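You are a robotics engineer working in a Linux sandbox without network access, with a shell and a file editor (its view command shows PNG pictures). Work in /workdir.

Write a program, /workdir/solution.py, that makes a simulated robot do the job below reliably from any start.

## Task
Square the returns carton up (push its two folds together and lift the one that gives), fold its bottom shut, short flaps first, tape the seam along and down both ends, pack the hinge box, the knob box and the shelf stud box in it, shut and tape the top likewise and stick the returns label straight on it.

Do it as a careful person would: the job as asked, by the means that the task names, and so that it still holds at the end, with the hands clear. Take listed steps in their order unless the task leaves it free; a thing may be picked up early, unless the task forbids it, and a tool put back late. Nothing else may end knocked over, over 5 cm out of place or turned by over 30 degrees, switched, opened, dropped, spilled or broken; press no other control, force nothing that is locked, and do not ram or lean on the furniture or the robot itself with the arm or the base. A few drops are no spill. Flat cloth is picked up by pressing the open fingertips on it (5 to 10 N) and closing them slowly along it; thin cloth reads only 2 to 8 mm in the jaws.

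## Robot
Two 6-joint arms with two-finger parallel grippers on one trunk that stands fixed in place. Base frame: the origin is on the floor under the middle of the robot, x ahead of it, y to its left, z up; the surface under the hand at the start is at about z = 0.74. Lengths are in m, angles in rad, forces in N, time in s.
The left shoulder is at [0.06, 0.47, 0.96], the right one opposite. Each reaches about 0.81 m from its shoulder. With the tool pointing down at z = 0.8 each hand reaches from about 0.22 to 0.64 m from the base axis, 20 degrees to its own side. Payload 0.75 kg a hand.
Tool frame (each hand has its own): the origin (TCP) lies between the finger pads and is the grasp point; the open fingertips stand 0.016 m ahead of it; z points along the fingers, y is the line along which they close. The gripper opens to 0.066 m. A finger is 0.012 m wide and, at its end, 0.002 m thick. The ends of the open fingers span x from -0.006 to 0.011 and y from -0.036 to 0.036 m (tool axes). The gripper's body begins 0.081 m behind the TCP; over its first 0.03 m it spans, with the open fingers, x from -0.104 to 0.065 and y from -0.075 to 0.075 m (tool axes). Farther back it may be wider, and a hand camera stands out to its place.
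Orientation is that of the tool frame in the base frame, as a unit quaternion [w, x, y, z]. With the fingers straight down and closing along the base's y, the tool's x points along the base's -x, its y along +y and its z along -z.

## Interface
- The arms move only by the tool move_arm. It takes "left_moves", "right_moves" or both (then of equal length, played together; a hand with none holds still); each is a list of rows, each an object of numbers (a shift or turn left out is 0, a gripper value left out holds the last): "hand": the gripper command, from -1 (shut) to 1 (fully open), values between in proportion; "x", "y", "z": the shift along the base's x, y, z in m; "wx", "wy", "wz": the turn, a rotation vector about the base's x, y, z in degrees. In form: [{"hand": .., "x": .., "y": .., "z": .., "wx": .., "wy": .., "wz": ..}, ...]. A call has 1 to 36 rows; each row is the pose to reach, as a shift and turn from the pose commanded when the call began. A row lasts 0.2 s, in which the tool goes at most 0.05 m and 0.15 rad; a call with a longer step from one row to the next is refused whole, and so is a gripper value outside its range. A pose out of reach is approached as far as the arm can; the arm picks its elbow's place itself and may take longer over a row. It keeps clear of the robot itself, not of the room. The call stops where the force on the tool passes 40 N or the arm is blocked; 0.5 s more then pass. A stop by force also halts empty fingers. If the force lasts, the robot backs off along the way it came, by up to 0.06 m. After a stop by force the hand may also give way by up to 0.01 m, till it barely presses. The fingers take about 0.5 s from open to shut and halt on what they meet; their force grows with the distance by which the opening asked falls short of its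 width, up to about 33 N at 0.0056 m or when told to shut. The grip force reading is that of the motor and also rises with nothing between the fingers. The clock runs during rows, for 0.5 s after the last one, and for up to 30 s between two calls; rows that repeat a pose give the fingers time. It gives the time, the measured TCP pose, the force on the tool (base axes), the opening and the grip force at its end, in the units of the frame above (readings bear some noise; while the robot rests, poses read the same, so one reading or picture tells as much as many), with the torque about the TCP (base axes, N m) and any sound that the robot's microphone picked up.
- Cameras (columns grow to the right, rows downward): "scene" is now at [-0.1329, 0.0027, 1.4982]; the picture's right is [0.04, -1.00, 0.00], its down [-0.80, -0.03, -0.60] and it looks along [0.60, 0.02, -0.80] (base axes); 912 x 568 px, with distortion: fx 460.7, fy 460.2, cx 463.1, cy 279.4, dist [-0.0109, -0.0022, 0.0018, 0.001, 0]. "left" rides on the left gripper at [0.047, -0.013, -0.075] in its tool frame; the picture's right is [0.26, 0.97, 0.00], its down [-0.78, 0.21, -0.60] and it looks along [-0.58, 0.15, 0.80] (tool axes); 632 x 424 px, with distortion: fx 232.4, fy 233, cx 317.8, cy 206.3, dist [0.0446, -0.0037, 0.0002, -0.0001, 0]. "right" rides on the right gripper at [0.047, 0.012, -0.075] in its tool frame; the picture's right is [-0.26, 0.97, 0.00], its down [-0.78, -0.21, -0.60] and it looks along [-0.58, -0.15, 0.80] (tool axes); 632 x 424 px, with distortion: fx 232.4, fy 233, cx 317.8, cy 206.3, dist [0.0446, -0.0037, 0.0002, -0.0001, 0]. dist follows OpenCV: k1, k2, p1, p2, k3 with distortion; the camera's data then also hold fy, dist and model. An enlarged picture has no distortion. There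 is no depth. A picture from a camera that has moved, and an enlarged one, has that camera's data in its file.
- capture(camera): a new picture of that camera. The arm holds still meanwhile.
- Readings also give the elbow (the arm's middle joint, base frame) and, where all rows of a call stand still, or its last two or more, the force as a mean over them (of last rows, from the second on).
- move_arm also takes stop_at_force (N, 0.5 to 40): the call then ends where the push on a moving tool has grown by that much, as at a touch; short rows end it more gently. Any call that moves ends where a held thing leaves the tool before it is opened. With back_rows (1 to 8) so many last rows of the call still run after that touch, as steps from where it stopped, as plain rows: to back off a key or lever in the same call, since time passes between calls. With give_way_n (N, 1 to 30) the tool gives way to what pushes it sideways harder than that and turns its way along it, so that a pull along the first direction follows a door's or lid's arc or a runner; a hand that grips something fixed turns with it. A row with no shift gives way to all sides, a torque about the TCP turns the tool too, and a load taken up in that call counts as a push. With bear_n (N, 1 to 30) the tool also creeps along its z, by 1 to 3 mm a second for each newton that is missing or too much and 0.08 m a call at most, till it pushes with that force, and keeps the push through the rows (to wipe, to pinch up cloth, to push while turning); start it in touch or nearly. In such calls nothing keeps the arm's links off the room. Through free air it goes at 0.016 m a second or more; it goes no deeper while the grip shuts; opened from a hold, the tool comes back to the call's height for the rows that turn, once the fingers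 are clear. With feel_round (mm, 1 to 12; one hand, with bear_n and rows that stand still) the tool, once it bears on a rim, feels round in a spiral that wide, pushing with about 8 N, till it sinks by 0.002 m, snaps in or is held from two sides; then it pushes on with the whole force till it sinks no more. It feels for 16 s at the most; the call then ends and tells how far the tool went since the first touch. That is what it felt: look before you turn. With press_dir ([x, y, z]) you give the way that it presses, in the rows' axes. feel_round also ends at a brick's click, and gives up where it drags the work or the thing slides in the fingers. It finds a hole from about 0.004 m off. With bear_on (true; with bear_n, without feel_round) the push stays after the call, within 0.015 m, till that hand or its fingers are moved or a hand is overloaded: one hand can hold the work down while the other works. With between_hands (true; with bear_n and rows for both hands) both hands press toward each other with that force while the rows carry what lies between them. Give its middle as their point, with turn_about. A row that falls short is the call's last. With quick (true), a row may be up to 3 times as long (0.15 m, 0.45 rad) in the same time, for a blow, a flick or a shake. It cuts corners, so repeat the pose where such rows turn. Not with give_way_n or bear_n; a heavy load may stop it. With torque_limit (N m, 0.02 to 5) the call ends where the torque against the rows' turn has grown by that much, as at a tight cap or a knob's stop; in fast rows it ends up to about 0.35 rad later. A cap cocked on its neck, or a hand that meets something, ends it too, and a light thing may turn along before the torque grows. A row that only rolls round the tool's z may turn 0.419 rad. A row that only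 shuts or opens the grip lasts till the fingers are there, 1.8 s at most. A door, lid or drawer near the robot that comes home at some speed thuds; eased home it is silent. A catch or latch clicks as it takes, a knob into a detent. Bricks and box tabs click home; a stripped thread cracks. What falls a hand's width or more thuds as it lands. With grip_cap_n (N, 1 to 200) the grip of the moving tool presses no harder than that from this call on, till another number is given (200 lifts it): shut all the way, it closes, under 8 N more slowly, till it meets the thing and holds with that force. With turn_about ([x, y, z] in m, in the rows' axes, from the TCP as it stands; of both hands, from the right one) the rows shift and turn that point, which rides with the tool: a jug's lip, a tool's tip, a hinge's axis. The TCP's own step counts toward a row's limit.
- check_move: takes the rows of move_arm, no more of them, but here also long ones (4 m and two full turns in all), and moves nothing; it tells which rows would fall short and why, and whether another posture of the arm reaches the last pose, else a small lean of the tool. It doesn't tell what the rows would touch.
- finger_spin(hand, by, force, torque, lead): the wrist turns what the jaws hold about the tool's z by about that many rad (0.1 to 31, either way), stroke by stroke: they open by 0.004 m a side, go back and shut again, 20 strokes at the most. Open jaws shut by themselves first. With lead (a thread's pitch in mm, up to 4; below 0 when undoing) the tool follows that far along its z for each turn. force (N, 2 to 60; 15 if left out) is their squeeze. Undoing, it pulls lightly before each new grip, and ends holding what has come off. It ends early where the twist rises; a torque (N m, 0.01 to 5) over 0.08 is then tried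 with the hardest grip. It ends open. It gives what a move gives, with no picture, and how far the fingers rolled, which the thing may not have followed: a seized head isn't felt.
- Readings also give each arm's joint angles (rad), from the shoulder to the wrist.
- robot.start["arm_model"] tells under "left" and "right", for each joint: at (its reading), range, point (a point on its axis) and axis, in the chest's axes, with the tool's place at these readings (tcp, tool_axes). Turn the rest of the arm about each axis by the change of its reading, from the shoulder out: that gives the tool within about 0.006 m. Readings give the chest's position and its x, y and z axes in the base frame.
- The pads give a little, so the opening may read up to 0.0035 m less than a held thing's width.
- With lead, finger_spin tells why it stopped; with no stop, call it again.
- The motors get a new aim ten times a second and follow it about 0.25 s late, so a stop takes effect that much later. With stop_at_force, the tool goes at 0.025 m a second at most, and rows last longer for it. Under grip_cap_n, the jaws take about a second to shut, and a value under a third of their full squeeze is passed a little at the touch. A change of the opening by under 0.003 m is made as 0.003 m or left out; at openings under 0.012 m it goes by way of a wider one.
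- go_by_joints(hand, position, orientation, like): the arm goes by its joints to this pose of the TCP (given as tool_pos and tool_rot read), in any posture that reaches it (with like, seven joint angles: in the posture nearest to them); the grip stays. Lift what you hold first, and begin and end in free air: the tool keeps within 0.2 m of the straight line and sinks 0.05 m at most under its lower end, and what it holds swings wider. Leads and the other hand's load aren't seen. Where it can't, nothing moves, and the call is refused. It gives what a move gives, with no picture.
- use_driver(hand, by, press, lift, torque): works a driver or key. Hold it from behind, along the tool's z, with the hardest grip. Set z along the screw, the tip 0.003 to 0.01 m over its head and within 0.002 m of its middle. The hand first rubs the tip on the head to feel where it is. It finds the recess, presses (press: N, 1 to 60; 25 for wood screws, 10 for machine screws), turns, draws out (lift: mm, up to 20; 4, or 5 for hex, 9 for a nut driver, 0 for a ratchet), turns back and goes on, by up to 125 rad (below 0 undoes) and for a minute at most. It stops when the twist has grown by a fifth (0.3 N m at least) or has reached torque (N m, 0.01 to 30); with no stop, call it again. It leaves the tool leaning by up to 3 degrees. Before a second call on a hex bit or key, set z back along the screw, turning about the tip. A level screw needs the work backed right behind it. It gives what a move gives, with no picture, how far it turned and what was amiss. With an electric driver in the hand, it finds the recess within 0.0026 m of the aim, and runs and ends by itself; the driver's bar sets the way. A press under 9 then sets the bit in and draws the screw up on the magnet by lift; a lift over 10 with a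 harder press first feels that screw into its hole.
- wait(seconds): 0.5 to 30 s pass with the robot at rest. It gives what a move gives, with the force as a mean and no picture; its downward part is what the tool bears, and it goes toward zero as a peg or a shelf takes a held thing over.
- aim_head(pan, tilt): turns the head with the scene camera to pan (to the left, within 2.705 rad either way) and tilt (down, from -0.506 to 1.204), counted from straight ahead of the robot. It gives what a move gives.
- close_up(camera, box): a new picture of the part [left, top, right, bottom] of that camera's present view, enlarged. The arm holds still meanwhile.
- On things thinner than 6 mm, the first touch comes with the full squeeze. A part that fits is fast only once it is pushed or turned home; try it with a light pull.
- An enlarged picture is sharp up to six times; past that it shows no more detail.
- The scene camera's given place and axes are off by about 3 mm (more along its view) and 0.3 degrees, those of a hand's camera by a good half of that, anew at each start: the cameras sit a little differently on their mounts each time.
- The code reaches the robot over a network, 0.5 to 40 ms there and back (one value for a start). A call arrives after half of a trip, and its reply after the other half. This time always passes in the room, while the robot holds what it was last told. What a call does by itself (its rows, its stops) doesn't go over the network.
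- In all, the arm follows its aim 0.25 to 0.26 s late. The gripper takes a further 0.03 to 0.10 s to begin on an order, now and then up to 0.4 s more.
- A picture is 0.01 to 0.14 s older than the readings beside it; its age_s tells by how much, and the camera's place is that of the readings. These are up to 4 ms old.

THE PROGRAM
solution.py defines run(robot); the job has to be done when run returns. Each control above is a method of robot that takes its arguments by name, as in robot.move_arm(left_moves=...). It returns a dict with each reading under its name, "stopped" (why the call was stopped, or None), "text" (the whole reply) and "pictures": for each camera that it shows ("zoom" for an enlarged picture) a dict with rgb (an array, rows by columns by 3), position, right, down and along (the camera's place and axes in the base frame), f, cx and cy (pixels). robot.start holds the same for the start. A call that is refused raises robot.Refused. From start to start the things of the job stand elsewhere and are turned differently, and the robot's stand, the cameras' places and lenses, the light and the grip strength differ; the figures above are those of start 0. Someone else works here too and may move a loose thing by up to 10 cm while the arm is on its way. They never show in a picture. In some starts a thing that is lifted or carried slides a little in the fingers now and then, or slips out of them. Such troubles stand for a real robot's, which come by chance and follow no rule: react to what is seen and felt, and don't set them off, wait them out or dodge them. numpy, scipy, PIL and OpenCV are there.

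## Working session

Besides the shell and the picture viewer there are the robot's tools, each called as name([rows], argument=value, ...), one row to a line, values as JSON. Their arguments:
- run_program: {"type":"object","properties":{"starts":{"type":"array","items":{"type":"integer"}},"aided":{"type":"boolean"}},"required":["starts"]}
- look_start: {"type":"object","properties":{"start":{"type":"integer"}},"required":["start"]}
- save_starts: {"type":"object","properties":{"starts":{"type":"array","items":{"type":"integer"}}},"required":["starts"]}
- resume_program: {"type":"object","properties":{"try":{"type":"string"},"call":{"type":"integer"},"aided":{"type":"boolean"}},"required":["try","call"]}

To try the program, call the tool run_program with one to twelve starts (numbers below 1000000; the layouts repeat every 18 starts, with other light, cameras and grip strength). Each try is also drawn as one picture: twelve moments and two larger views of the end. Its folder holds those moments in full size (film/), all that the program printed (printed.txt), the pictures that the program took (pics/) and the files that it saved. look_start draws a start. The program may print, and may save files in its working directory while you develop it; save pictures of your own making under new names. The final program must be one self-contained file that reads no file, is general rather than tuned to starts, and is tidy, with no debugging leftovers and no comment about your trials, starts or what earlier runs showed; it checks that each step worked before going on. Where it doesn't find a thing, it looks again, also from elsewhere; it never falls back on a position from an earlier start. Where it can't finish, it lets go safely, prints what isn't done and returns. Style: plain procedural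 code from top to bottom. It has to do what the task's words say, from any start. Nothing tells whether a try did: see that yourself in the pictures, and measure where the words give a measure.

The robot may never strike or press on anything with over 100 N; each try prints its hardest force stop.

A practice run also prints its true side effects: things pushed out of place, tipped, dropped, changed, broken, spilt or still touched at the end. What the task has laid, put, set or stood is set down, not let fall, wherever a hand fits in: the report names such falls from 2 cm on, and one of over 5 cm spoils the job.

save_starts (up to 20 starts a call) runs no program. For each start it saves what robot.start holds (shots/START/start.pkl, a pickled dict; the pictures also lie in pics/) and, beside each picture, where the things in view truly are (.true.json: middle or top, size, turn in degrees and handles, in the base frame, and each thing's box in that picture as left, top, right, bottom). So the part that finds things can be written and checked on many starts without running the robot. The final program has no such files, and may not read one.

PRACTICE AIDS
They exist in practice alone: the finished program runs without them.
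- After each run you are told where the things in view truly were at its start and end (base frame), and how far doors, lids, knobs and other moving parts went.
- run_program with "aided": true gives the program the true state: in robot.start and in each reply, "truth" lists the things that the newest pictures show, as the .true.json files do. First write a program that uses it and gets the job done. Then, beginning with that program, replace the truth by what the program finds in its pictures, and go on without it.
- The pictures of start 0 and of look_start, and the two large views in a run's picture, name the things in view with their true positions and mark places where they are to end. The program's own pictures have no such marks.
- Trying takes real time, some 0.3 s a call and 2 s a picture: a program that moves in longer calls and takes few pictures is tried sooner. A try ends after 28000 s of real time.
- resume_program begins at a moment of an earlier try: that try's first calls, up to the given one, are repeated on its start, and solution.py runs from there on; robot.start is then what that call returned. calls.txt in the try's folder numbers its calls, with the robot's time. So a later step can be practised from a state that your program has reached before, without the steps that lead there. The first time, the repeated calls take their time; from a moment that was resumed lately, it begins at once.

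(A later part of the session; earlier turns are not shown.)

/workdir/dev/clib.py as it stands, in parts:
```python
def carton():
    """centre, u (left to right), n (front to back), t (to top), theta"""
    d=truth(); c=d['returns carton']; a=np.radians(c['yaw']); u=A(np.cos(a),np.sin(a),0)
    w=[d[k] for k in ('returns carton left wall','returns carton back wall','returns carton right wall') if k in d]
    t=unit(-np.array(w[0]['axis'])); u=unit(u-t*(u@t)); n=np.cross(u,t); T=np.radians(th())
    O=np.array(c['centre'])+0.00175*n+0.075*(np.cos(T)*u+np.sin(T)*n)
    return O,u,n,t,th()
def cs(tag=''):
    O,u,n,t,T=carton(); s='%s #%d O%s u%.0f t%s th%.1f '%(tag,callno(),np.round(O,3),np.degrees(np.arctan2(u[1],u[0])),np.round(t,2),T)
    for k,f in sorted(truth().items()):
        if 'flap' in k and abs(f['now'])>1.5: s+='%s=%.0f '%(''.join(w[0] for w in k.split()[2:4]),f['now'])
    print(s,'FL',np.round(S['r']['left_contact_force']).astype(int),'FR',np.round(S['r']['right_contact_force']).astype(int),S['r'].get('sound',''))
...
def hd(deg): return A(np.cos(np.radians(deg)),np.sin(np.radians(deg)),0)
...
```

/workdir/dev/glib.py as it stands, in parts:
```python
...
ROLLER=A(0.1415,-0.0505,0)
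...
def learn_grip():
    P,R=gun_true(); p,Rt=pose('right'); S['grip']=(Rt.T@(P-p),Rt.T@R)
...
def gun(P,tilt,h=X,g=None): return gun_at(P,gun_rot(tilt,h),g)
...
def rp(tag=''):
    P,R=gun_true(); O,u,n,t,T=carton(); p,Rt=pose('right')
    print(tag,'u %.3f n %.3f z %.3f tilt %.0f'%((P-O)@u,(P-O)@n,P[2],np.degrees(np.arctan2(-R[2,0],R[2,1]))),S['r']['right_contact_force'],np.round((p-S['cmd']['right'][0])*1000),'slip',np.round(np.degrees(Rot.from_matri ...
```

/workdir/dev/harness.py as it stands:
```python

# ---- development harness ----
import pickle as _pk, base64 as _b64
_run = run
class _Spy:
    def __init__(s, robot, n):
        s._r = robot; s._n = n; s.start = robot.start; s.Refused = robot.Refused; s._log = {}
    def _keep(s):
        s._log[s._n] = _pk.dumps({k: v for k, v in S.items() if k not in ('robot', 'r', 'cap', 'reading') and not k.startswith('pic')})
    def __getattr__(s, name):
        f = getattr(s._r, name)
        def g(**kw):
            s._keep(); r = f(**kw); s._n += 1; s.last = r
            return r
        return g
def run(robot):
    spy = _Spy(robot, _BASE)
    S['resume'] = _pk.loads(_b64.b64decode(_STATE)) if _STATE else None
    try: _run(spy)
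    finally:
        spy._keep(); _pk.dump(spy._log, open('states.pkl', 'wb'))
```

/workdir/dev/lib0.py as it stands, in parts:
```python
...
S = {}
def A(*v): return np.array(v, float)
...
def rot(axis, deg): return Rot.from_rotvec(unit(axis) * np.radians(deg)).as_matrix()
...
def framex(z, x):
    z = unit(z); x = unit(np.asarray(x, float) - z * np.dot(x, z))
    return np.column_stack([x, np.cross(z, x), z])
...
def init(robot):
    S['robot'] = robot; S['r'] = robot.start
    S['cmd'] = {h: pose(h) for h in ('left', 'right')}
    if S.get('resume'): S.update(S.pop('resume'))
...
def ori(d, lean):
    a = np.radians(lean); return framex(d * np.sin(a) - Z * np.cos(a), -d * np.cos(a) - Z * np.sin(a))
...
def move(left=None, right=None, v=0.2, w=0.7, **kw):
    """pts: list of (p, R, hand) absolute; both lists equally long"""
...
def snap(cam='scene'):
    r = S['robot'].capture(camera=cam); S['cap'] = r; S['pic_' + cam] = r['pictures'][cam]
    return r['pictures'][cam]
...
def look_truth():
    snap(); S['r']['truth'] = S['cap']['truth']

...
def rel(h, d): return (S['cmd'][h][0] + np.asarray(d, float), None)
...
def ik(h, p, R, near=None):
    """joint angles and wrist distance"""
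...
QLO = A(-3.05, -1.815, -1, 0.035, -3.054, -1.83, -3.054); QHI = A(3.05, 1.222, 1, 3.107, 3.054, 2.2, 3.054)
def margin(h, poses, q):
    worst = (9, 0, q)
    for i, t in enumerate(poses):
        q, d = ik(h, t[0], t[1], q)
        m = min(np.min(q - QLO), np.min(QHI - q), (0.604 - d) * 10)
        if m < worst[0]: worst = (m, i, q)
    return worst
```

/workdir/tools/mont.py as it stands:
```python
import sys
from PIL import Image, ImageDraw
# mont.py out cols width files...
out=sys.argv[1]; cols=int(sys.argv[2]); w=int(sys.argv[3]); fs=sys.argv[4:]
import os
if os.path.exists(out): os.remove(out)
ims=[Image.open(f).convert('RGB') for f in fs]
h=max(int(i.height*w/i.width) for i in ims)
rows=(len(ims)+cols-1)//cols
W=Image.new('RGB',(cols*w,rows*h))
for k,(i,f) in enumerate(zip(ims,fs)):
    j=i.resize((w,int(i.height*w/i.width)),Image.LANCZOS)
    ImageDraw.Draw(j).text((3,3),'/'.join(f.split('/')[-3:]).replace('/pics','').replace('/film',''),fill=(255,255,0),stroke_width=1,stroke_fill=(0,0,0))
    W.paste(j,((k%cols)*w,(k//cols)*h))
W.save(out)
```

```bash
cd /workdir && cat dev/clib.py dev/glib.py dev/e26.py b.sh; ls runs | tail -5; ls dev tools
```

```text
def carton():
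    """centre, u (left to right), n (front to back), t (to top), theta"""
    d=truth(); c=d['returns carton']; a=np.radians(c['yaw']); u=A(np.cos(a),np.sin(a),0)
    w=[d[k] for k in ('returns carton left wall','returns carton back wall','returns carton right wall') if k in d]
    t=unit(-np.array(w[0]['axis'])); u=unit(u-t*(u@t)); n=np.cross(u,t); T=np.radians(th())
    O=np.array(c['centre'])+0.00175*n+0.075*(np.cos(T)*u+np.sin(T)*n)
    return O,u,n,t,th()
def cs(tag=''):
    O,u,n,t,T=carton(); s='%s #%d O%s u%.0f t%s th%.1f '%(tag,callno(),np.round(O,3),np.degrees(np.arctan2(u[1],u[0])),np.round(t,2),T)
    for k,f in sorted(truth().items()):
        if 'flap' in k and abs(f['now'])>1.5: s+='%s=%.0f '%(''.join(w[0] for w in k.split()[2:4]),f['now'])
    print(s,'FL',np.round(S['r']['left_contact_force']).astype(int),'FR',np.round(S['r']['right_contact_force']).astype(int),S['r'].get('sound',''))
def side_hand(d,m,beta):
    b=np.radians(beta); return framex(d*np.cos(b)-m*np.sin(b),-(m*np.cos(b)+d*np.sin(b)))
CORNER=A(-0.004,0,0.016)
def pair(C,u,rho,beta,gap,g=None):
    f=np.cross(Z,u); m=Z*np.cos(np.radians(rho))+f*np.sin(np.radians(rho))
    return tip(C-u*(0.1135+gap),side_hand(u,m,beta),g,CORNER),tip(C+u*(0.1135+gap),side_hand(-u,m,beta),g,CORNER)
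def both(pts,**kw): return move(left=[p[0] for p in pts],right=[p[1] for p in pts],**kw)
def hd(deg): return A(np.cos(np.radians(deg)),np.sin(np.radians(deg)),0)
def pinch_pair(O,u,T,lean,g=None,up=0.0,sgn=1):
    """standing carton; T = wall angle; sgn=+1 bottom up"""
    n=np.cross(Z,u)*sgn; e=np.cos(np.radians(T))*u+np.sin(np.radians(T))*n; k=np.cross(e,Z)*sgn; out=[]
    for s in (-1,1):
        l=np.radians(lean); f=Z*np.cos(l)+k*s*np.sin(l)
        out.append((O+u*s*0.1115+Z*(0.048+up)+f*0.057,framex(-f,-e*sgn),g))
    return out
def short_pair(O,u,ang,r,beta=52):
    a=np.radians(ang); out=[]
    for s in (-1,1):
        H=O+Z*0.048+u*s*0.11; d=-u*s
        P=H+r*(d*np.sin(a)+Z*np.cos(a))+0.0035*(-d*np.cos(a)+Z*np.sin(a))
        k=np.clip((ang-30)/50,0,1)
        out.append(tip(P,side_hand(d,Z,beta),-1,A(-0.006+0.017*k,0,0.016)))
    return out
def flap_pair(O,d,half,ang,r,lean=38,g=1,top=0.048):
    """d: direction from the left flap to the right flap"""
    a=np.radians(ang); out=[]
    for s in (-1,1):
        H=O+Z*top+d*s*half; e=-d*s
        P=H+r*(e*np.sin(a)+Z*np.cos(a))+0.0035*(-e*np.cos(a)+Z*np.sin(a))
        k=np.clip((ang-30)/50,0,1)
        out.append(tip(P,ori(e,lean),g,A(-0.006+0.017*k,0,0.016)))
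    return out
def spin_pair(O,az,gap,z,k,lean=50):
    u=hd(az); n=np.cross(Z,u); c=A(O[0],O[1],z); w=0.0785+gap
    return tip(c-u*0.085+n*w,ori(hd(-108+18*k),lean),-1),tip(c+u*0.085-n*w,ori(hd(65+25*k),lean),-1)
from scipy.optimize import least_squares
GA=-0.046
ROLLER=A(0.1415,-0.0505,0)
def gun_true():
    g=truth('blue tape gun'); c=np.array(g['centre']); d=c-np.array(g['handles'][0]); p,Rt=pose('right')
    R0=Rt@S.get('G0',DOWN)
    def f(v):
        R=Rot.from_rotvec(v).as_matrix()@R0
        return np.r_[(R@A(0.093,0.0175,0)-d)/0.0007,(np.degrees(np.arccos(R[2,2]))-g['tilt'])/0.4,((np.degrees(np.arctan2(R[1,0],R[0,0]))-g['yaw']+180)%360-180)/0.4*np.hypot(R[0,0],R[1,0]),v*2]
    R=Rot.from_rotvec(least_squares(f,A(.01,.01,.01)).x).as_matrix()@R0
    return c+R@ROLLER,R
def learn_grip():
    P,R=gun_true(); p,Rt=pose('right'); S['grip']=(Rt.T@(P-p),Rt.T@R)
def gun_rot(tilt,h=X):
    t=np.radians(tilt); a=h*np.cos(t)-Z*np.sin(t); b=h*np.sin(t)+Z*np.cos(t)
    return np.column_stack([a,b,np.cross(a,b)])
def gun_at(P,R,g=None):
    o,Rg=S['grip']; Rt=R@Rg.T
    return (np.asarray(P,float)-Rt@o,Rt,g)
def gun(P,tilt,h=X,g=None): return gun_at(P,gun_rot(tilt,h),g)
def gt(tag=''):
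    if truth('blue tape gun'):
        p,Rt=pose('right'); P,R=gun_true()
        print(tag,'#%d'%callno(),'roller',np.round(P,3),'tilt %.0f side %.0f head %.0f'%(np.degrees(np.arctan2(-R[2,0],R[2,1])),np.degrees(np.arcsin(R[2,2])),np.degrees(np.arctan2(R[0,2],-R[1,2]))),'slip',np.round(np.degrees(Rot.from_matrix(Rt.T@R@S.get('G0',DOWN).T).as_rotvec())), 'F',S['r']['right_contact_force'],S['r']['right_opening'],S['r'].get('sound',''))
    for n,t in truth().items():
        if 'tape' in n and 'gun' not in n: print(t)
def pick_gun(lean=30,ga=-0.036,z=0.746):
    g=truth('blue tape gun'); c=np.array(g['centre']); Rg=rot(Z,g['yaw']); P=c+Rg@A(ga,-0.0175,0); P[2]=z; R=Rg@ori(X,lean); S['G0']=R.T@Rg
    reach(right=tip(P+Z*0.06,R,0.4,A(0.002,0,0.016))); move(right=rel('right',-Z*0.06),v=0.06); brief('at')
    move(right=[(None,None,-1)]*4,grip_cap_n=200); gt('grip'); learn_grip(); print(S['r']['right_grip_force'])
    Q=A(0,-0.010,-0.029); Q0=c+Rg@(ROLLER+Q); R1=gun_rot(40,rot(Z,-30)@X); rv=Rot.from_matrix(R1@Rg.T).as_rotvec(); pts=[]
    for s in np.linspace(0.1,0.7,7):
        R=Rot.from_rotvec(rv*s).as_matrix()@Rg; pts.append(gun_at(Q0-R@Q+Z*0.004,R))
    move(right=pts,w=0.4); gt('rolled')
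    move(right=gun_at(Q0+A(-0.05,0.03,0.1),R1),w=0.4); gt('up')
def rp(tag=''):
    P,R=gun_true(); O,u,n,t,T=carton(); p,Rt=pose('right')
    print(tag,'u %.3f n %.3f z %.3f tilt %.0f'%((P-O)@u,(P-O)@n,P[2],np.degrees(np.arctan2(-R[2,0],R[2,1]))),S['r']['right_contact_force'],np.round((p-S['cmd']['right'][0])*1000),'slip',np.round(np.degrees(Rot.from_matrix(Rt.T@R@S.get('G0',DOWN).T).as_rotvec())),S['r']['right_opening'],np.round(O[:2],3),S['r'].get('sound',''))
def run(robot):
    init(robot); look_truth()
    move(right=rel('right',A(0.03,-0.14,0.03)))
    move(left=rel('left',Z*0.012)); move(left=rel('left',A(0,-0.09,0)),v=0.04); cs(); move(left=rel('left',A(0,0.006,-0.016))); cs()
    O,u,n,t,T=carton(); top=O[2]+0.054; C=A(O[0],O[1],top); far=C+u*0.1145
    move(right=[gun(far+A(0.035,-0.1,-0.045),88,u),gun(far+A(0.03,0,-0.045),90,u)]); look_truth(); learn_grip(); rp('pre')
    for a in (0.01,-0.002,-0.014,-0.026,-0.038):
        move(right=gun(far+u*a-Z*0.045,90-a*200,u),v=0.03); rp('far')
    move(right=gun(far+u*a-Z*0.005,90-a*200,u),v=0.03); rp('up'); snap('right')
    move(right=[gun(far+u*0.03-Z*0.01,90,u),gun(A(0.5,-0.3,0.93),80,u)]); rp('free')
    move(left=rel('left',Z*0.07+Y*0.05))
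    R=framex(A(0,-0.8,-0.6),X)
    move(left=[(A(0.45,0.08,1.02),R),(A(0.545,-0.03,0.9),R,1)]); snap('left')
#!/bin/bash
# b.sh [-r rundir call] files...   (dev build with harness)
cd /workdir; B=0; ST=""
if [ "$1" = "-r" ]; then B=$3; ST=$(python3 -c "
import pickle,base64
d=pickle.loads(pickle.load(open('$2/states.pkl','rb'))[$3]); d.pop('resume',None)
print(base64.b64encode(pickle.dumps(d)).decode())"); shift 3; fi
cat "$@" dev/harness.py > solution.py; echo "_BASE = $B; _STATE = '$ST'" >> solution.py; python3 -m py_compile solution.py && echo built
037_start0
038_start0
039_start0
040_start0
041_start0
dev:
clib.py
e1.py
e10.py
e11.py
e12.py
e13.py
e14.py
e15.py
e16.py
e17.py
e18.py
e19.py
e2.py
e20.py
e21.py
e22.py
e23.py
e24.py
e25.py
e26.py
e27.py
e3.py
e4.py
e5.py
e6.py
e7.py
e8.py
e9.py
g1.py
g2.py
glib.py
harness.py
kin.py
lib0.py

tools:
grid.py
last.sh
mont.py
ortho.py
ortho0.py
rect.py
```

```bash
cd /workdir && cat dev/e27.py dev/e24.py dev/harness.py; cat runs/041_start0/printed.txt | tail -20; ls runs/041_start0 runs/041_start0/film; tail -5 runs/041_start0/calls.txt
```

```text
def inhand(tag=''):
    P,R=gun_true(); p,Rt=pose('right'); c=P-R@ROLLER
    print(tag,'t %.1f'%S['r']['t'],'TCP in gun',np.round(R.T@(p-c),4),'slip',np.round(np.degrees(Rot.from_matrix(Rt.T@R@S['G0'].T).as_rotvec()),1),S['r']['right_opening'],S['r']['right_grip_force'])
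def run(robot):
    init(robot); look_truth(); inhand()
    wait(2); inhand()
    for i in range(5):
        r=move(right=rel('right',A(0.03,-0.14,0.03)/5))
        if r['stopped']: break
        inhand()
def rp(tag=''):
    P,R=gun_true(); O,u,n,t,T=carton(); p,Rt=pose('right')
    print(tag,'u %.3f n %.3f z %.3f tilt %.0f'%((P-O)@u,(P-O)@n,P[2],np.degrees(np.arctan2(-R[2,0],R[2,1]))),S['r']['right_contact_force'],np.round((p-S['cmd']['right'][0])*1000),'slip',np.round(np.degrees(Rot.from_matrix(Rt.T@R@DOWN).as_rotvec())),S['r']['right_opening'],np.round(O[:2],3),S['r'].get('sound',''))

# ---- development harness ----
import pickle as _pk, base64 as _b64
_run = run
class _Spy:
    def __init__(s, robot, n):
        s._r = robot; s._n = n; s.start = robot.start; s.Refused = robot.Refused; s._log = {}
    def _keep(s):
        s._log[s._n] = _pk.dumps({k: v for k, v in S.items() if k not in ('robot', 'r', 'cap', 'reading') and not k.startswith('pic')})
    def __getattr__(s, name):
        f = getattr(s._r, name)
        def g(**kw):
            s._keep(); r = f(**kw); s._n += 1; s.last = r
            return r
        return g
def run(robot):
    spy = _Spy(robot, _BASE)
    S['resume'] = _pk.loads(_b64.b64decode(_STATE)) if _STATE else None
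    try: _run(spy)
    finally:
        spy._keep(); _pk.dump(spy._log, open('states.pkl', 'wb'))
 t 312.6 TCP in gun [-0.038  -0.0142 -0.0016] slip [ 2.2 -5.3 -0.5] 0.0218 33.0
 t 315.2 TCP in gun [-0.0378 -0.0141 -0.0017] slip [ 1.9 -5.4 -0.5] 0.0218 33.0
 t 315.9 TCP in gun [-0.0381 -0.0139 -0.002 ] slip [ 1.5 -5.6 -0. ] 0.0218 33.2
 t 316.7 TCP in gun [-0.0379 -0.0137 -0.0014] slip [ 2.3 -5.5 -0.4] 0.0218 33.2
 t 317.4 TCP in gun [-0.0388 -0.0141 -0.0014] slip [ 2.4 -5.3 -0.5] 0.0218 33.5
 t 318.1 TCP in gun [-0.0379 -0.0135 -0.0014] slip [ 3.6 -5.7 -1. ] 0.0218 33.1
 t 318.9 TCP in gun [-0.0392 -0.0137 -0.0008] slip [ 2.3 -5.6 -0.3] 0.0218 32.9
runs/041_start0:
calls.txt
film
film.png
pics
printed.txt
solution.py
states.pkl

runs/041_start0/film:
00_310s.png
01_310s.png
02_310s.png
03_313s.png
04_313s.png
05_313s.png
06_313s.png
07_313s.png
08_313s.png
09_319s.png
10_319s.png
11_319s.png
192 315.9 s move_arm
193 316.7 s move_arm
194 317.4 s move_arm
195 318.1 s move_arm
196 318.9 s move_arm
```

View /workdir/start0/pics/000_scene.png

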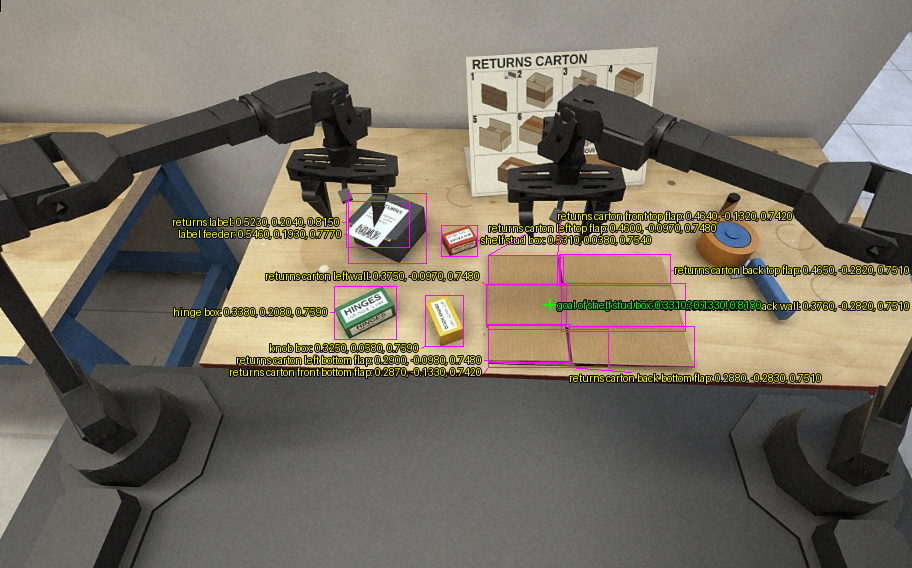

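```bash
cd /workdir && sed -i "/move(right=rel('right',A(0.03,-0.14,0.03)))/d" dev/e26.py && ./b.sh -r runs/041_start0 196 dev/lib0.py dev/clib.py dev/glib.py dev/e26.py; cat p.sh
```

```text
built
#!/bin/bash
# p.sh cols width [first last] [rundir] : montage of the program's pictures of the newest run
cd /workdir; d=${5:-$(tools/last.sh)}
f=$(ls $d/pics/*.png | grep -v '/000_' | grep -E "${PAT:-.}" | sed -n "${3:-1},${4:-99}p")
python3 tools/mont.py m.png $1 $2 $f
```

resume_program(try="runs/041_start0", call=196, aided=true)

```text
start 0: the program crashed; ended at 323 s after 4 calls; force stops 0; side effects: rt carton back bottom is still touched; rt carton front bottom is still touched; rt gun is still touched; picture: runs/042_start0/film.png
truly, at the start (base frame, m): returns carton middle [0.375, -0.132, 0.742], turned -90.0 degrees; hinge box middle [0.338, 0.208, 0.759], turned -56.0 degrees; returns carton inside top [0.331, -0.133, 0.818], turned -90.0 degrees; knob box middle [0.325, 0.058, 0.759], turned 24.0 degrees; shelf stud box middle [0.531, 0.038, 0.754], turned 117.0 degrees; returns label middle [0.523, 0.204, 0.815], turned -117.0 degrees; returns carton left wall middle [0.375, -0.097, 0.748], turned to 2.0 degrees (shut 90.0, open 0.0); returns carton left bottom flap middle [0.29, -0.098, 0.748], turned to 0.0 degrees (shut 90.0, open 0.0); returns carton front bottom flap middle [0.287, -0.133, 0.742], turned to 0.0 degrees (shut 90.0, open 0.0); label feeder middle [0.546, 0.193, 0.777], turned -117.0 degrees; returns carton left top flap middle [0.46, -0.097, 0.748], turned to 0.0 degrees (shut 90.0, open 0.0); returns carton front top flap middle [0.464, -0.132, 0.742], turned to 0.0 degrees (shut 90.0, open 0.0); returns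 carton back wall middle [0.376, -0.282, 0.751], turned to 178.0 degrees (shut 90.0, open 0.0); returns carton back bottom flap middle [0.288, -0.283, 0.751], turned to 0.0 degrees (shut 90.0, open 0.0); returns carton back top flap middle [0.465, -0.282, 0.751], turned to 0.0 degrees (shut 90.0, open 0.0)
truly, at the end (base frame, m): returns carton middle [0.393, -0.176, 0.862], turned 15.0 degrees; hinge box middle [0.301, 0.423, 0.759], turned 0.0 degrees; returns carton inside top [0.374, -0.103, 0.909], turned 15.0 degrees; knob box middle [0.292, 0.335, 0.759], turned 0.0 degrees; shelf stud box middle [0.531, 0.038, 0.754], turned 117.0 degrees; returns label middle [0.523, 0.204, 0.815], turned -117.0 degrees; returns carton left bottom flap middle [0.306, -0.122, 0.911], turned to 90.0 degrees (shut 90.0, open 0.0); returns carton front bottom flap middle [0.383, -0.141, 0.914], turned to 90.3 degrees (shut 90.0, open 0.0); returns carton back bottom flap middle [0.37, -0.064, 0.917], turned to 89.4 degrees (shut 90.0, open 0.0); blue tape gun middle [0.481, -0.311, 1.085], turned -32.0 degrees; returns carton left wall middle [0.268, -0.129, 0.865], turned to 87.4 degrees (shut 90.0, open 0.0); returns carton back wall middle [0.36, -0.026, 0.867], turned to 92.6 degrees (shut 90.0, open 0.0); returns carton right bottom flap middle [0.448, -0.082, 0.912], turned to 90.0 degrees (shut 90.0, open 0.0); returns carton front top flap middle [0.389, -0.162, 0.776], turned to 18.4 degrees (shut 90.0, open 0.0); returns carton left top flap middle [0.268, -0.126, 0.78], turned to 0.5 degrees (shut 90.0, open 0.0); returns carton back top flap middle [0.359, -0.022, 0.778], turned to -1.0 degrees (shut 90.0, open 0.0)
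truly, parts that move: returns carton left wall turns from 90 (shut) to 0 (open) degrees: 2 at the start, 2 to 87.6 on the way, 87.4 at the end; returns carton left bottom flap turns from 90 (shut) to 0 (open) degrees: 0 at the start, 0 to 90 on the way, 90 at the end; returns carton front bottom flap turns from 90 (shut) to 0 (open) degrees: 0 at the start, 0 to 90.3 on the way, 90.3 at the end; returns carton left top flap turns from 90 (shut) to 0 (open) degrees: 0 at the start, 0 to 0.5 on the way, 0.5 at the end; returns carton front top flap turns from 90 (shut) to 0 (open) degrees: 0 at the start, 0 to 18.4 on the way, 18.4 at the end; returns carton back wall turns from 90 (shut) to 0 (open) degrees: 178 at the start, 92.4 to 178 on the way, 92.6 at the end; returns carton back bottom flap turns from 90 (shut) to 0 (open) degrees: 0 at the start, 0 to 89.4 on the way, 89.4 at the end; returns carton back top flap turns from 90 (shut) to 0 (open) degrees: 0 at the start, -2.4 to 0 on the way, -1 at the end
 #199 O[ 0.375 -0.1    0.865] u15 t[-0.01  0.02 -1.  ] th87.4 bb=89 fb=90 lb=90 rb=90  FL [-1  5  9] FR [ 0  0 -6] 
 #200 O[ 0.376 -0.101  0.864] u15 t[-0.01  0.03 -1.  ] th87.4 bb=89 fb=90 lb=90 rb=90  FL [ 0  2 13] FR [ 0  0 -6] 
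Traceback (most recent call last):
  File "solution.py", line 291, in run
    try: _run(spy)
         ~~~~^^^^^
  File "solution.py", line 265, in run
    move(right=[gun(far+A(0.035,-0.1,-0.045),88,u),gun(far+A(0.03,0,-0.045),90,u)]); look_truth(); learn_grip(); rp('pre')
    ~~~~^^^^^^^^^^^^^^^^^^^^^^^^^^^^^^^^^^^^^^^^^^^^^^^^^^^^^^^^^^^^^^^^^^^^^^^^^^^
  File "solution.py", line 51, in move
    if m < 0: raise RuntimeError('LIMIT %s row %d/%d p %s q %s m %.3f' % (h, i, N, np.round(rows[h][i][0], 3), np.round(q, 2), m))
              ^^^^^^^^^^^^^^^^^^^^^^^^^^^^^^^^^^^^^^^^^^^^^^^^^^^^^^^^^^^^^^^^^^^^^^^^^^^^^^^^^^^^^^^^^^^^^^^^^^^^^^^^^^^^^^^^^^^^
RuntimeError: LIMIT right row 8/9 p [ 0.541 -0.058  1.062] q [0.45 0.98 0.   0.27 0.94 1.62 1.95] m -0.191
```

```bash
cd /workdir && cat > dev/g3.py <<'EOF'
import sys
exec(open('dev/lib0.py').read()); exec(open('dev/clib.py').read()); exec(open('dev/glib.py').read())
def grip(lean,ga=-0.04):
    Rt=ori(X,lean); p=A(ga,-0.0175,0)
    S['grip']=(Rt.T@(ROLLER-p),Rt.T)
def gpath(C,h,top,tn=30):
    u=hd(h); c=A(C[0],C[1],top); far=c+u*0.126; near=c-u*0.126
    P=[(far+u*0.02-Z*0.05,90),(far-Z*0.05,90),(far,90),(far-u*0.01+Z*0.012,70),(far-u*0.04+Z*0.012,55),(c+Z*0.012,50),(near+u*0.02+Z*0.012,45),(near,tn+5),(near-Z*0.05,tn),(near-Z*0.05,55)]
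    return [gun(p,t,u) for p,t in P]
def best(C,h,top,tn=30):
    P=gpath(C,h,top,tn); out=[]
    q0=ik('right',P[0][0],P[0][1])[0]
    return margin('right',P,q0)
if __name__=='__main__':
  for lean in (20,35,50):
    grip(lean)
    for top in (0.92,0.847):
      for h in (15,0,-15,-30,-45):
        s='lean %d top %.2f h %3d '%(lean,top,h)
        for x in (0.33,0.38,0.43,0.48):
            ok=[y for y in np.arange(-0.35,0.15,0.01) if best((x,y),h,top)[0]>0.1]
            s+=' x%.2f:'%x+('[%5.2f %5.2f]'%(min(ok),max(ok)) if ok else '[           ]')
        print(s)
EOF
python3 dev/g3.py
```

```text
lean 20 top 0.92 h  15  x0.33:[           ] x0.38:[           ] x0.43:[           ] x0.48:[           ]
lean 20 top 0.92 h   0  x0.33:[-0.22  0.07] x0.38:[-0.20 -0.19] x0.43:[-0.35 -0.19] x0.48:[           ]
lean 20 top 0.92 h -15  x0.33:[-0.34  0.08] x0.38:[-0.30  0.11] x0.43:[-0.29  0.04] x0.48:[-0.31 -0.31]
lean 20 top 0.92 h -30  x0.33:[-0.35  0.02] x0.38:[-0.35  0.05] x0.43:[-0.35  0.05] x0.48:[-0.32  0.01]
lean 20 top 0.92 h -45  x0.33:[-0.35 -0.01] x0.38:[-0.35  0.02] x0.43:[-0.35  0.01] x0.48:[-0.35 -0.05]
lean 20 top 0.85 h  15  x0.33:[-0.35 -0.31] x0.38:[-0.35 -0.11] x0.43:[           ] x0.48:[           ]
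lean 20 top 0.85 h   0  x0.33:[           ] x0.38:[           ] x0.43:[           ] x0.48:[           ]
lean 20 top 0.85 h -15  x0.33:[-0.27  0.14] x0.38:[-0.28  0.14] x0.43:[           ] x0.48:[           ]
lean 20 top 0.85 h -30  x0.33:[-0.35  0.10] x0.38:[-0.35  0.11] x0.43:[ 0.01  0.11] x0.48:[ 0.01  0.11]
lean 20 top 0.85 h -45  x0.33:[-0.35 -0.31] x0.38:[-0.04  0.01] x0.43:[-0.04  0.01] x0.48:[-0.03  0.01]
lean 35 top 0.92 h  15  x0.33:[           ] x0.38:[           ] x0.43:[           ] x0.48:[           ]
lean 35 top 0.92 h   0  x0.33:[-0.28 -0.12] x0.38:[-0.19 -0.07] x0.43:[-0.24 -0.23] x0.48:[           ]
lean 35 top 0.92 h -15  x0.33:[-0.34 -0.31] x0.38:[-0.35 -0.25] x0.43:[-0.29 -0.18] x0.48:[-0.34 -0.20]
lean 35 top 0.92 h -30  x0.33:[           ] x0.38:[           ] x0.43:[-0.35 -0.34] x0.48:[-0.35 -0.30]
lean 35 top 0.92 h -45  x0.33:[           ] x0.38:[           ] x0.43:[           ] x0.48:[           ]
lean 35 top 0.85 h  15  x0.33:[           ] x0.38:[-0.35 -0.32] x0.43:[           ] x0.48:[           ]
lean 35 top 0.85 h   0  x0.33:[-0.28  0.05] x0.38:[-0.20 -0.02] x0.43:[           ] x0.48:[           ]
lean 35 top 0.85 h -15  x0.33:[-0.35  0.01] x0.38:[-0.34 -0.03] x0.43:[-0.31  0.01] x0.48:[-0.27 -0.09]
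lean 35 top 0.85 h -30  x0.33:[-0.35 -0.09] x0.38:[-0.35 -0.06] x0.43:[-0.35 -0.06] x0.48:[-0.35 -0.13]
lean 35 top 0.85 h -45  x0.33:[-0.35 -0.09] x0.38:[-0.35 -0.19] x0.43:[-0.35 -0.17] x0.48:[-0.35 -0.16]
lean 50 top 0.92 h  15  x0.33:[           ] x0.38:[           ] x0.43:[           ] x0.48:[           ]
lean 50 top 0.92 h   0  x0.33:[           ] x0.38:[           ] x0.43:[           ] x0.48:[           ]
lean 50 top 0.92 h -15  x0.33:[           ] x0.38:[           ] x0.43:[           ] x0.48:[           ]
lean 50 top 0.92 h -30  x0.33:[           ] x0.38:[           ] x0.43:[           ] x0.48:[           ]
lean 50 top 0.92 h -45  x0.33:[           ] x0.38:[           ] x0.43:[           ] x0.48:[           ]
lean 50 top 0.85 h  15  x0.33:[-0.18 -0.09] x0.38:[-0.35 -0.35] x0.43:[           ] x0.48:[           ]
lean 50 top 0.85 h   0  x0.33:[-0.31 -0.29] x0.38:[-0.28 -0.22] x0.43:[-0.23 -0.20] x0.48:[           ]
lean 50 top 0.85 h -15  x0.33:[           ] x0.38:[           ] x0.43:[-0.35 -0.32] x0.48:[-0.33 -0.27]
lean 50 top 0.85 h -30  x0.33:[           ] x0.38:[           ] x0.43:[           ] x0.48:[           ]
lean 50 top 0.85 h -45  x0.33:[           ] x0.38:[           ] x0.43:[           ] x0.48:[           ]
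```

```bash
cd /workdir && cat > dev/g3.py <<'EOF'
import sys
exec(open('dev/lib0.py').read()); exec(open('dev/clib.py').read()); exec(open('dev/glib.py').read())
import matplotlib; matplotlib.use('Agg'); import matplotlib.pyplot as plt
def grip(lean,flip,ga=-0.04):
    Rt=ori(X,lean)@(rot(Z,180) if flip else np.eye(3)); p=A(ga,-0.0175,0)
    S['grip']=(Rt.T@(ROLLER-p),Rt.T)
def gpath(C,h,top,tn=30,tf=86):
    u=hd(h); c=A(C[0],C[1],top); far=c+u*0.126; near=c-u*0.126
    P=[(far+u*0.02-Z*0.05,tf),(far-Z*0.05,tf),(far,tf),(far-u*0.01+Z*0.012,70),(far-u*0.04+Z*0.012,55),(c+Z*0.012,50),(near+u*0.02+Z*0.012,45),(near,tn+5),(near-Z*0.05,tn),(near-Z*0.05,55)]
    Q=[]
    for (p,t),(q,s) in zip(P,P[1:]):
        for k in (0,0.5): Q.append((p+(q-p)*k,t+(s-t)*k))
    return [gun(p,t,u) for p,t in Q+P[-1:]]
def best(C,h,top):
    P=gpath(C,h,top); out=-9
    for b in (1,-1):
        q=ik('right',P[0][0],P[0][1])[0]
        if b<0:
            q=q.copy(); q[4]-=np.pi*np.sign(q[4]); q[6]-=np.pi*np.sign(q[6]); q[5]*=-1
        m=9
        for p,R,g in P:
            q,d=ik('right',p,R,q)
            m=min(m,np.min(q-QLO),np.min(QHI-q),(0.604-d)*10,abs(q[5])*1.5,(d-0.17)*5)
        out=max(out,m)
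    return out
if __name__=='__main__':
  xs=np.arange(0.30,0.52,0.03); ys=np.arange(-0.33,0.13,0.04)
  cfg=[(0,0),(0,1),(20,0),(20,1),(35,0)]; hs=(10,-5,-20,-35,-50)
  fig,ax=plt.subplots(len(cfg),2*len(hs),figsize=(18,6.5))
  for i,(lean,flip) in enumerate(cfg):
    grip(lean,flip)
    for k,top in enumerate((0.92,0.847)):
      for j,h in enumerate(hs):
        M=np.array([[best((x,y),h,top) for y in ys] for x in xs]); a=ax[i,k*len(hs)+j]
        a.imshow(M,origin='lower',extent=(ys[0]-.02,ys[-1]+.02,xs[0]-.015,xs[-1]+.015),vmin=-0.4,vmax=0.4,cmap='RdYlGn'); a.invert_xaxis(); a.set_title('L%d f%d z%.2f h%d'%(lean,flip,top,h),fontsize=9); a.tick_params(labelsize=6)
  plt.tight_layout(); plt.savefig('m.png',dpi=80)
EOF
time python3 dev/g3.py
```

```text
Traceback (most recent call last):
  File "/workdir/dev/g3.py", line 3, in <module>
    import matplotlib; matplotlib.use('Agg'); import matplotlib.pyplot as plt
    ^^^^^^^^^^^^^^^^^
ModuleNotFoundError: No module named 'matplotlib'

real	0m0.640s
user	0m0.699s
sys	0m0.056s
```

```bash
cd /workdir && python3 - <<'EOF'
s=open('dev/g3.py').read()
s=s.replace("import matplotlib; matplotlib.use('Agg'); import matplotlib.pyplot as plt\n","")
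i=s.index("if __name__")
s=s[:i]+'''def tile(M,title):
    M=np.clip(M/0.4,-1,1)[::-1,::-1]
    im=np.zeros(M.shape+(3,),np.uint8); im[...,1]=np.where(M>0,100+155*M,0); im[...,2]=np.where(M<=0,100-155*M,0)
    im=cv2.resize(im,None,fx=11,fy=11,interpolation=cv2.INTER_NEAREST)
    im=cv2.copyMakeBorder(im,14,2,2,2,cv2.BORDER_CONSTANT,value=(255,255,255)); cv2.putText(im,title,(2,11),0,0.38,(0,0,0))
    return im
if __name__=='__main__':
  xs=np.arange(0.30,0.52,0.03); ys=np.arange(-0.33,0.13,0.04)
  cfg=[(0,0),(0,1),(20,0),(20,1),(35,0)]; hs=(10,-5,-20,-35,-50); rows=[]
  for lean,flip in cfg:
    grip(lean,flip)
    rows.append(np.hstack([tile(np.array([[best((x,y),h,top) for y in ys] for x in xs]),'L%d f%d z%.2f h%d'%(lean,flip,top,h)) for top in (0.92,0.847) for h in hs]))
  cv2.imwrite('m.png',np.vstack(rows))
'''
open('dev/g3.py','w').write(s)
EOF
time python3 dev/g3.py
```

```text
real	0m14.404s
user	0m14.490s
sys	0m0.068s
```

View /workdir/m.png

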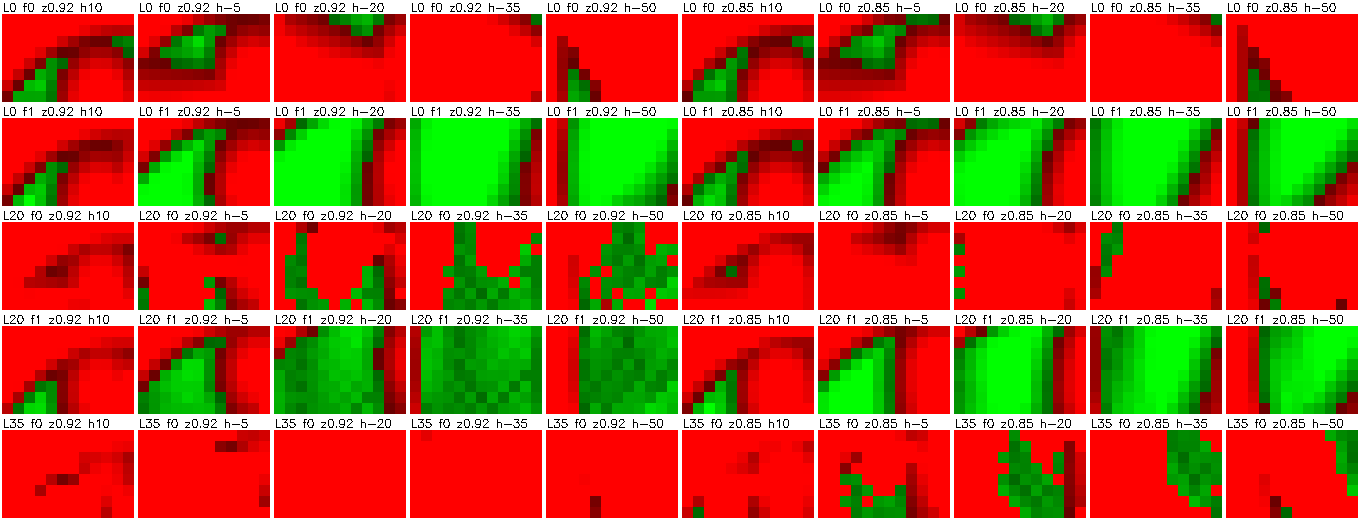

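```bash
cd /workdir && cat > dev/g4.py <<'EOF'
exec(open('dev/g3.py').read().split("if __name__")[0])
def other(q):
    q=q.copy(); q[4]-=np.pi*np.sign(q[4]); q[6]-=np.pi*np.sign(q[6]); q[5]*=-1; return q
for lean in (0,20,30):
  for top in (0.92,0.847):
    grip(lean,1); P=gpath((0.38,-0.08),-20,top)
    for b in (0,1):
        q=ik('right',P[0][0],P[0][1])[0]; q=other(q) if b else q; s=''
        for i,(p,R,g) in enumerate(P):
            q,d=ik('right',p,R,q)
            if i in (0,4,8,12,16,18): s+=' (%.1f %.1f %.1f)'%tuple(q[4:])
        print(lean,top,b,s)
import glob
for k in range(18):
    T={t['name']:t for t in json.load(open(glob.glob('shots/%d/pics/*scene.true.json'%k)[0]))} if 0 else None
print(glob.glob('shots/0/*')+glob.glob('shots/0/pics/*'))
EOF
python3 dev/g4.py; ls start0/pics; cat tools/ortho0.py | head -30
```

```text
0 0.92 0  (2.0 1.0 -2.3) (1.9 0.9 -2.2) (2.3 0.8 -3.0) (3.4 0.7 -4.1) (3.6 1.0 -4.4) (3.3 0.8 -3.9)
0 0.92 1  (-1.2 -1.0 0.8) (-1.2 -0.9 0.9) (-0.9 -0.8 0.1) (0.3 -0.7 -1.0) (0.4 -1.0 -1.3) (0.2 -0.8 -0.7)
0 0.847 0  (2.1 1.1 -2.5) (2.1 1.0 -2.4) (2.4 0.9 -3.3) (3.3 0.9 -4.0) (3.5 1.2 -4.3) (3.3 1.1 -3.8)
0 0.847 1  (-1.1 -1.1 0.6) (-1.1 -1.0 0.7) (-0.7 -0.9 -0.1) (0.2 -0.9 -0.9) (0.4 -1.2 -1.2) (0.1 -1.1 -0.7)
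20 0.92 0  (1.4 0.8 -1.8) (1.3 0.8 -1.6) (1.9 0.2 -2.6) (4.4 0.6 -5.1) (4.2 0.9 -4.9) (4.2 0.5 -4.6)
20 0.92 1  (-1.7 -0.8 1.3) (-1.8 -0.8 1.5) (-1.3 -0.2 0.5) (1.3 -0.6 -1.9) (1.1 -0.9 -1.7) (1.0 -0.5 -1.5)
20 0.847 0  (1.6 0.8 -2.1) (1.5 0.7 -1.9) (2.5 0.4 -3.3) (4.1 0.7 -4.7) (4.1 1.1 -4.6) (3.9 0.7 -4.3)
20 0.847 1  (-1.5 -0.8 1.1) (-1.6 -0.7 1.2) (-0.6 -0.4 -0.1) (1.0 -0.7 -1.5) (1.0 -1.1 -1.5) (0.7 -0.7 -1.1)
30 0.92 0  (1.1 0.8 -1.5) (0.9 0.8 -1.3) (0.3 0.2 -1.0) (-1.4 0.7 0.9) (-1.7 1.0 1.2) (-1.6 0.6 1.2)
30 0.92 1  (-2.1 -0.8 1.7) (-2.2 -0.8 1.9) (-2.8 -0.2 2.1) (-4.6 -0.7 4.0) (-4.9 -1.0 4.3) (-4.7 -0.6 4.3)
30 0.847 0  (1.3 0.7 -1.7) (1.2 0.7 -1.6) (2.7 0.1 -3.4) (4.5 0.7 -5.0) (4.4 1.0 -4.9) (4.3 0.6 -4.7)
30 0.847 1  (-1.9 -0.7 1.4) (-2.0 -0.7 1.6) (-0.5 -0.1 -0.3) (1.4 -0.7 -1.9) (1.3 -1.0 -1.7) (1.2 -0.6 -1.5)
['shots/0/start.pkl', 'shots/0/pics', 'shots/0/pics/000_scene.png', 'shots/0/pics/000_left.json', 'shots/0/pics/000_left.png', 'shots/0/pics/000_scene.json', 'shots/0/pics/000_scene.true.json', 'shots/0/pics/000_right.true.json', 'shots/0/pics/000_right.png', 'shots/0/pics/000_left.true.json', 'shots/0/pics/000_right.json']
000_left.json
000_left.png
000_right.json
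000_right.png
000_scene.json
000_scene.png
import pickle,sys,numpy as np,cv2
exec(open('/workdir/tools/ortho.py').read().split('res=')[0])
res=0.004
X,Y=np.meshgrid(np.arange(0.92,0.04,-res),np.arange(0.68,-0.84,-res),indexing='ij')
P=np.stack([X,Y,0*X+0.74],-1); ims=[]
for k in range(18):
    p=pickle.load(open(f'/workdir/shots/{k}/start.pkl','rb'))['pictures']['scene']
    u,v=proj(p,P); im=cv2.remap(p['rgb'],u.astype('f'),v.astype('f'),cv2.INTER_LINEAR)[...,::-1].copy()
    px=lambda x,y:(int((0.68-y)/res),int((0.92-x)/res))
    for x in np.arange(0.1,0.9,0.1):
        for y in np.arange(-0.8,0.61,0.1): cv2.circle(im,px(x,y),2 if abs(y)<.01 or abs(x-.4)<.01 else 1,(255,0,0),-1)
    cv2.putText(im,str(k),(5,20),0,0.6,(0,255,255),2); ims.append(im)
while len(ims)%5: ims.append(ims[0]*0)
cv2.imwrite('/workdir/m.png',np.vstack([np.hstack(ims[i:i+5]) for i in range(0,len(ims),5)]))
```

```bash
cd /workdir && cat > dev/e26.py <<'EOF'
def run(robot):
    init(robot); look_truth()
    move(left=rel('left',Z*0.008)); move(left=rel('left',A(-0.055,-0.01,0)),v=0.04); cs(); move(left=rel('left',A(0.004,0,-0.012))); cs()
    O,u,n,t,T=carton(); top=O[2]+0.054; C=A(O[0],O[1],top); far=C+u*0.1145
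    move(right=[gun(far+A(0.03,-0.1,-0.03),84,u),gun(far+A(0.028,0,-0.03),86,u)]); look_truth(); learn_grip(); rp('pre')
    for a in (0.008,-0.004,-0.016,-0.028,-0.040):
        move(right=gun(far+u*a-Z*0.03,86-a*200,u),v=0.03); rp('far')
    move(right=gun(far+u*a-Z*0.005,86-a*200,u),v=0.03); rp('up'); snap('right')
    move(right=[gun(far+u*0.03-Z*0.01,86,u),gun(A(0.48,-0.3,0.93),80,u)]); rp('free')
    move(left=rel('left',Z*0.07+Y*0.05))
    R=framex(A(0,-0.8,-0.6),X)
    move(left=[(A(0.42,0.04,1.02),R),(A(0.49,-0.03,0.9),R,1)]); snap('left')
EOF
./b.sh -r runs/042_start0 200 dev/lib0.py dev/clib.py dev/glib.py dev/e26.py
```

```text
built
```

resume_program(try="runs/042_start0", call=200, aided=true)

```text
start 0: the program ran to its end; ended at 342 s after 17 calls; force stops 0; side effects: rt carton back bottom is still touched; rt gun is still touched; picture: runs/043_start0/film.png
truly, at the start (base frame, m): returns carton middle [0.375, -0.132, 0.742], turned -90.0 degrees; hinge box middle [0.338, 0.208, 0.759], turned -56.0 degrees; returns carton inside top [0.331, -0.133, 0.818], turned -90.0 degrees; knob box middle [0.325, 0.058, 0.759], turned 24.0 degrees; shelf stud box middle [0.531, 0.038, 0.754], turned 117.0 degrees; returns label middle [0.523, 0.204, 0.815], turned -117.0 degrees; returns carton left wall middle [0.375, -0.097, 0.748], turned to 2.0 degrees (shut 90.0, open 0.0); returns carton left bottom flap middle [0.29, -0.098, 0.748], turned to 0.0 degrees (shut 90.0, open 0.0); returns carton front bottom flap middle [0.287, -0.133, 0.742], turned to 0.0 degrees (shut 90.0, open 0.0); label feeder middle [0.546, 0.193, 0.777], turned -117.0 degrees; returns carton left top flap middle [0.46, -0.097, 0.748], turned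 to 0.0 degrees (shut 90.0, open 0.0); returns carton front top flap middle [0.464, -0.132, 0.742], turned to 0.0 degrees (shut 90.0, open 0.0); returns carton back wall middle [0.376, -0.282, 0.751], turned to 178.0 degrees (shut 90.0, open 0.0); returns carton back bottom flap middle [0.288, -0.283, 0.751], turned to 0.0 degrees (shut 90.0, open 0.0); returns carton back top flap middle [0.465, -0.282, 0.751], turned to 0.0 degrees (shut 90.0, open 0.0)
truly, at the end (base frame, m): returns carton middle [0.432, -0.152, 0.862], turned -2.0 degrees; hinge box middle [0.301, 0.423, 0.759], turned 0.0 degrees; returns carton inside top [0.434, -0.076, 0.908], turned -2.0 degrees; knob box middle [0.292, 0.335, 0.759], turned 0.0 degrees; shelf stud box middle [0.56, 0.045, 0.754], turned 120.0 degrees; returns label middle [0.523, 0.204, 0.815], turned -117.0 degrees; returns carton right bottom flap middle [0.511, -0.076, 0.91], turned to 90.1 degrees (shut 90.0, open 0.0); returns carton back bottom flap middle [0.442, -0.038, 0.915], turned to 90.3 degrees (shut 90.0, open 0.0); blue tape gun middle [0.507, -0.291, 1.062], turned 57.0 degrees; returns carton front bottom flap middle [0.433, -0.122, 0.936], turned to 53.1 degrees (shut 90.0, open 0.0); returns carton back wall middle [0.443, 0.001, 0.865], turned to 92.6 degrees (shut 90.0, open 0.0); returns carton right wall middle [0.55, -0.078, 0.864], turned to 87.4 degrees (shut 90.0, open 0.0); returns carton left bottom flap middle [0.364, -0.076, 0.91], turned to 90.0 degrees (shut 90.0, open 0.0); returns carton right top flap middle [0.548, -0.077, 0.779], turned to 2.9 degrees (shut 90.0, open 0.0); returns carton back top flap middle [0.443, 0.011, 0.777], turned to -12.6 degrees (shut 90.0, open 0.0);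 returns carton left wall middle [0.326, -0.072, 0.864], turned to 87.4 degrees (shut 90.0, open 0.0)
truly, parts that move: returns carton left wall turns from 90 (shut) to 0 (open) degrees: 2 at the start, 2 to 87.6 on the way, 87.4 at the end; returns carton left bottom flap turns from 90 (shut) to 0 (open) degrees: 0 at the start, 0 to 90.6 on the way, 90 at the end; returns carton front bottom flap turns from 90 (shut) to 0 (open) degrees: 0 at the start, 0 to 90.3 on the way, 53.1 at the end; returns carton left top flap turns from 90 (shut) to 0 (open) degrees: 0 at the start, 0 to 0.5 on the way, 0.4 at the end; returns carton front top flap turns from 90 (shut) to 0 (open) degrees: 0 at the start, 0 to 18.5 on the way, 14.5 at the end; returns carton back wall turns from 90 (shut) to 0 (open) degrees: 178 at the start, 92.4 to 178 on the way, 92.6 at the end; returns carton back bottom flap turns from 90 (shut) to 0 (open) degrees: 0 at the start, 0 to 90.3 on the way, 90.3 at the end; returns carton back top flap turns from 90 (shut) to 0 (open) degrees: 0 at the start, -12.6 to 2.9 on the way, -12.6 at the end
 #203 O[ 0.343 -0.106  0.867] u15 t[-0.    0.01 -1.  ] th87.4 bb=89 fb=90 ft=12 lb=91 rb=90  FL [ 5 -2 11] FR [-1  0 -6] 
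 #204 O[ 0.344 -0.107  0.866] u15 t[-0.    0.01 -1.  ] th87.4 bb=89 fb=90 ft=13 lb=91 rb=90  FL [ 4  2 16] FR [ 0  0 -6] 
pre u 0.121 n -0.071 z 0.895 tilt 91 [-7.4, -3.1, -6.5] [ 3.  1. -9.] slip [  4. -10.  -1.] 0.0218 [ 0.333 -0.1  ] 
far u 0.127 n -0.031 z 0.869 tilt 87 [8.8, 4.4, -4.3] [  7.   1. -22.] slip [ 0. -9.  1.] 0.0218 [ 0.333 -0.101] 
far u 0.125 n -0.031 z 0.870 tilt 87 [9.4, 4.7, -4.5] [ 12.  -2. -20.] slip [ 1. -8. -0.] 0.0218 [ 0.333 -0.101] 
far u 0.126 n -0.016 z 0.869 tilt 88 [10.3, 4.2, -3.6] [ 12.  -1. -20.] slip [-1. -7.  0.] 0.022 [ 0.329 -0.106] 
far u 0.125 n -0.018 z 0.869 tilt 87 [10.7, 4.8, -4.0] [ 13.  -2. -18.] slip [-1. -7. -3.] 0.0228 [ 0.328 -0.106] 
far u 0.124 n -0.018 z 0.866 tilt 87 [10.7, 5.3, -3.6] [ 13.  -2. -18.] slip [ 1. -8. -7.] 0.0232 [ 0.325 -0.108] 
up u 0.125 n -0.017 z 0.884 tilt 87 [4.3, 2.7, -7.4] [ 12.  -2. -25.] slip [ 1. -8. -9.] 0.0236 [ 0.324 -0.109] 
free u 0.082 n -0.213 z 0.916 tilt 84 [5.6, 0.0, -3.8] [  8.  -1. -11.] slip [ 2. -4.  0.] 0.0218 [ 0.325 -0.109]
```

```bash
cd /workdir && python3 tools/mont.py m.png 2 800 runs/043_start0/film/0[3589]* runs/043_start0/pics/*[rl][ie]*.png; ls runs/043_start0/pics
```

```text
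248_scene.json
248_scene.png
253_scene.json
253_scene.png
260_right.json
260_right.png
264_left.json
264_left.png
```

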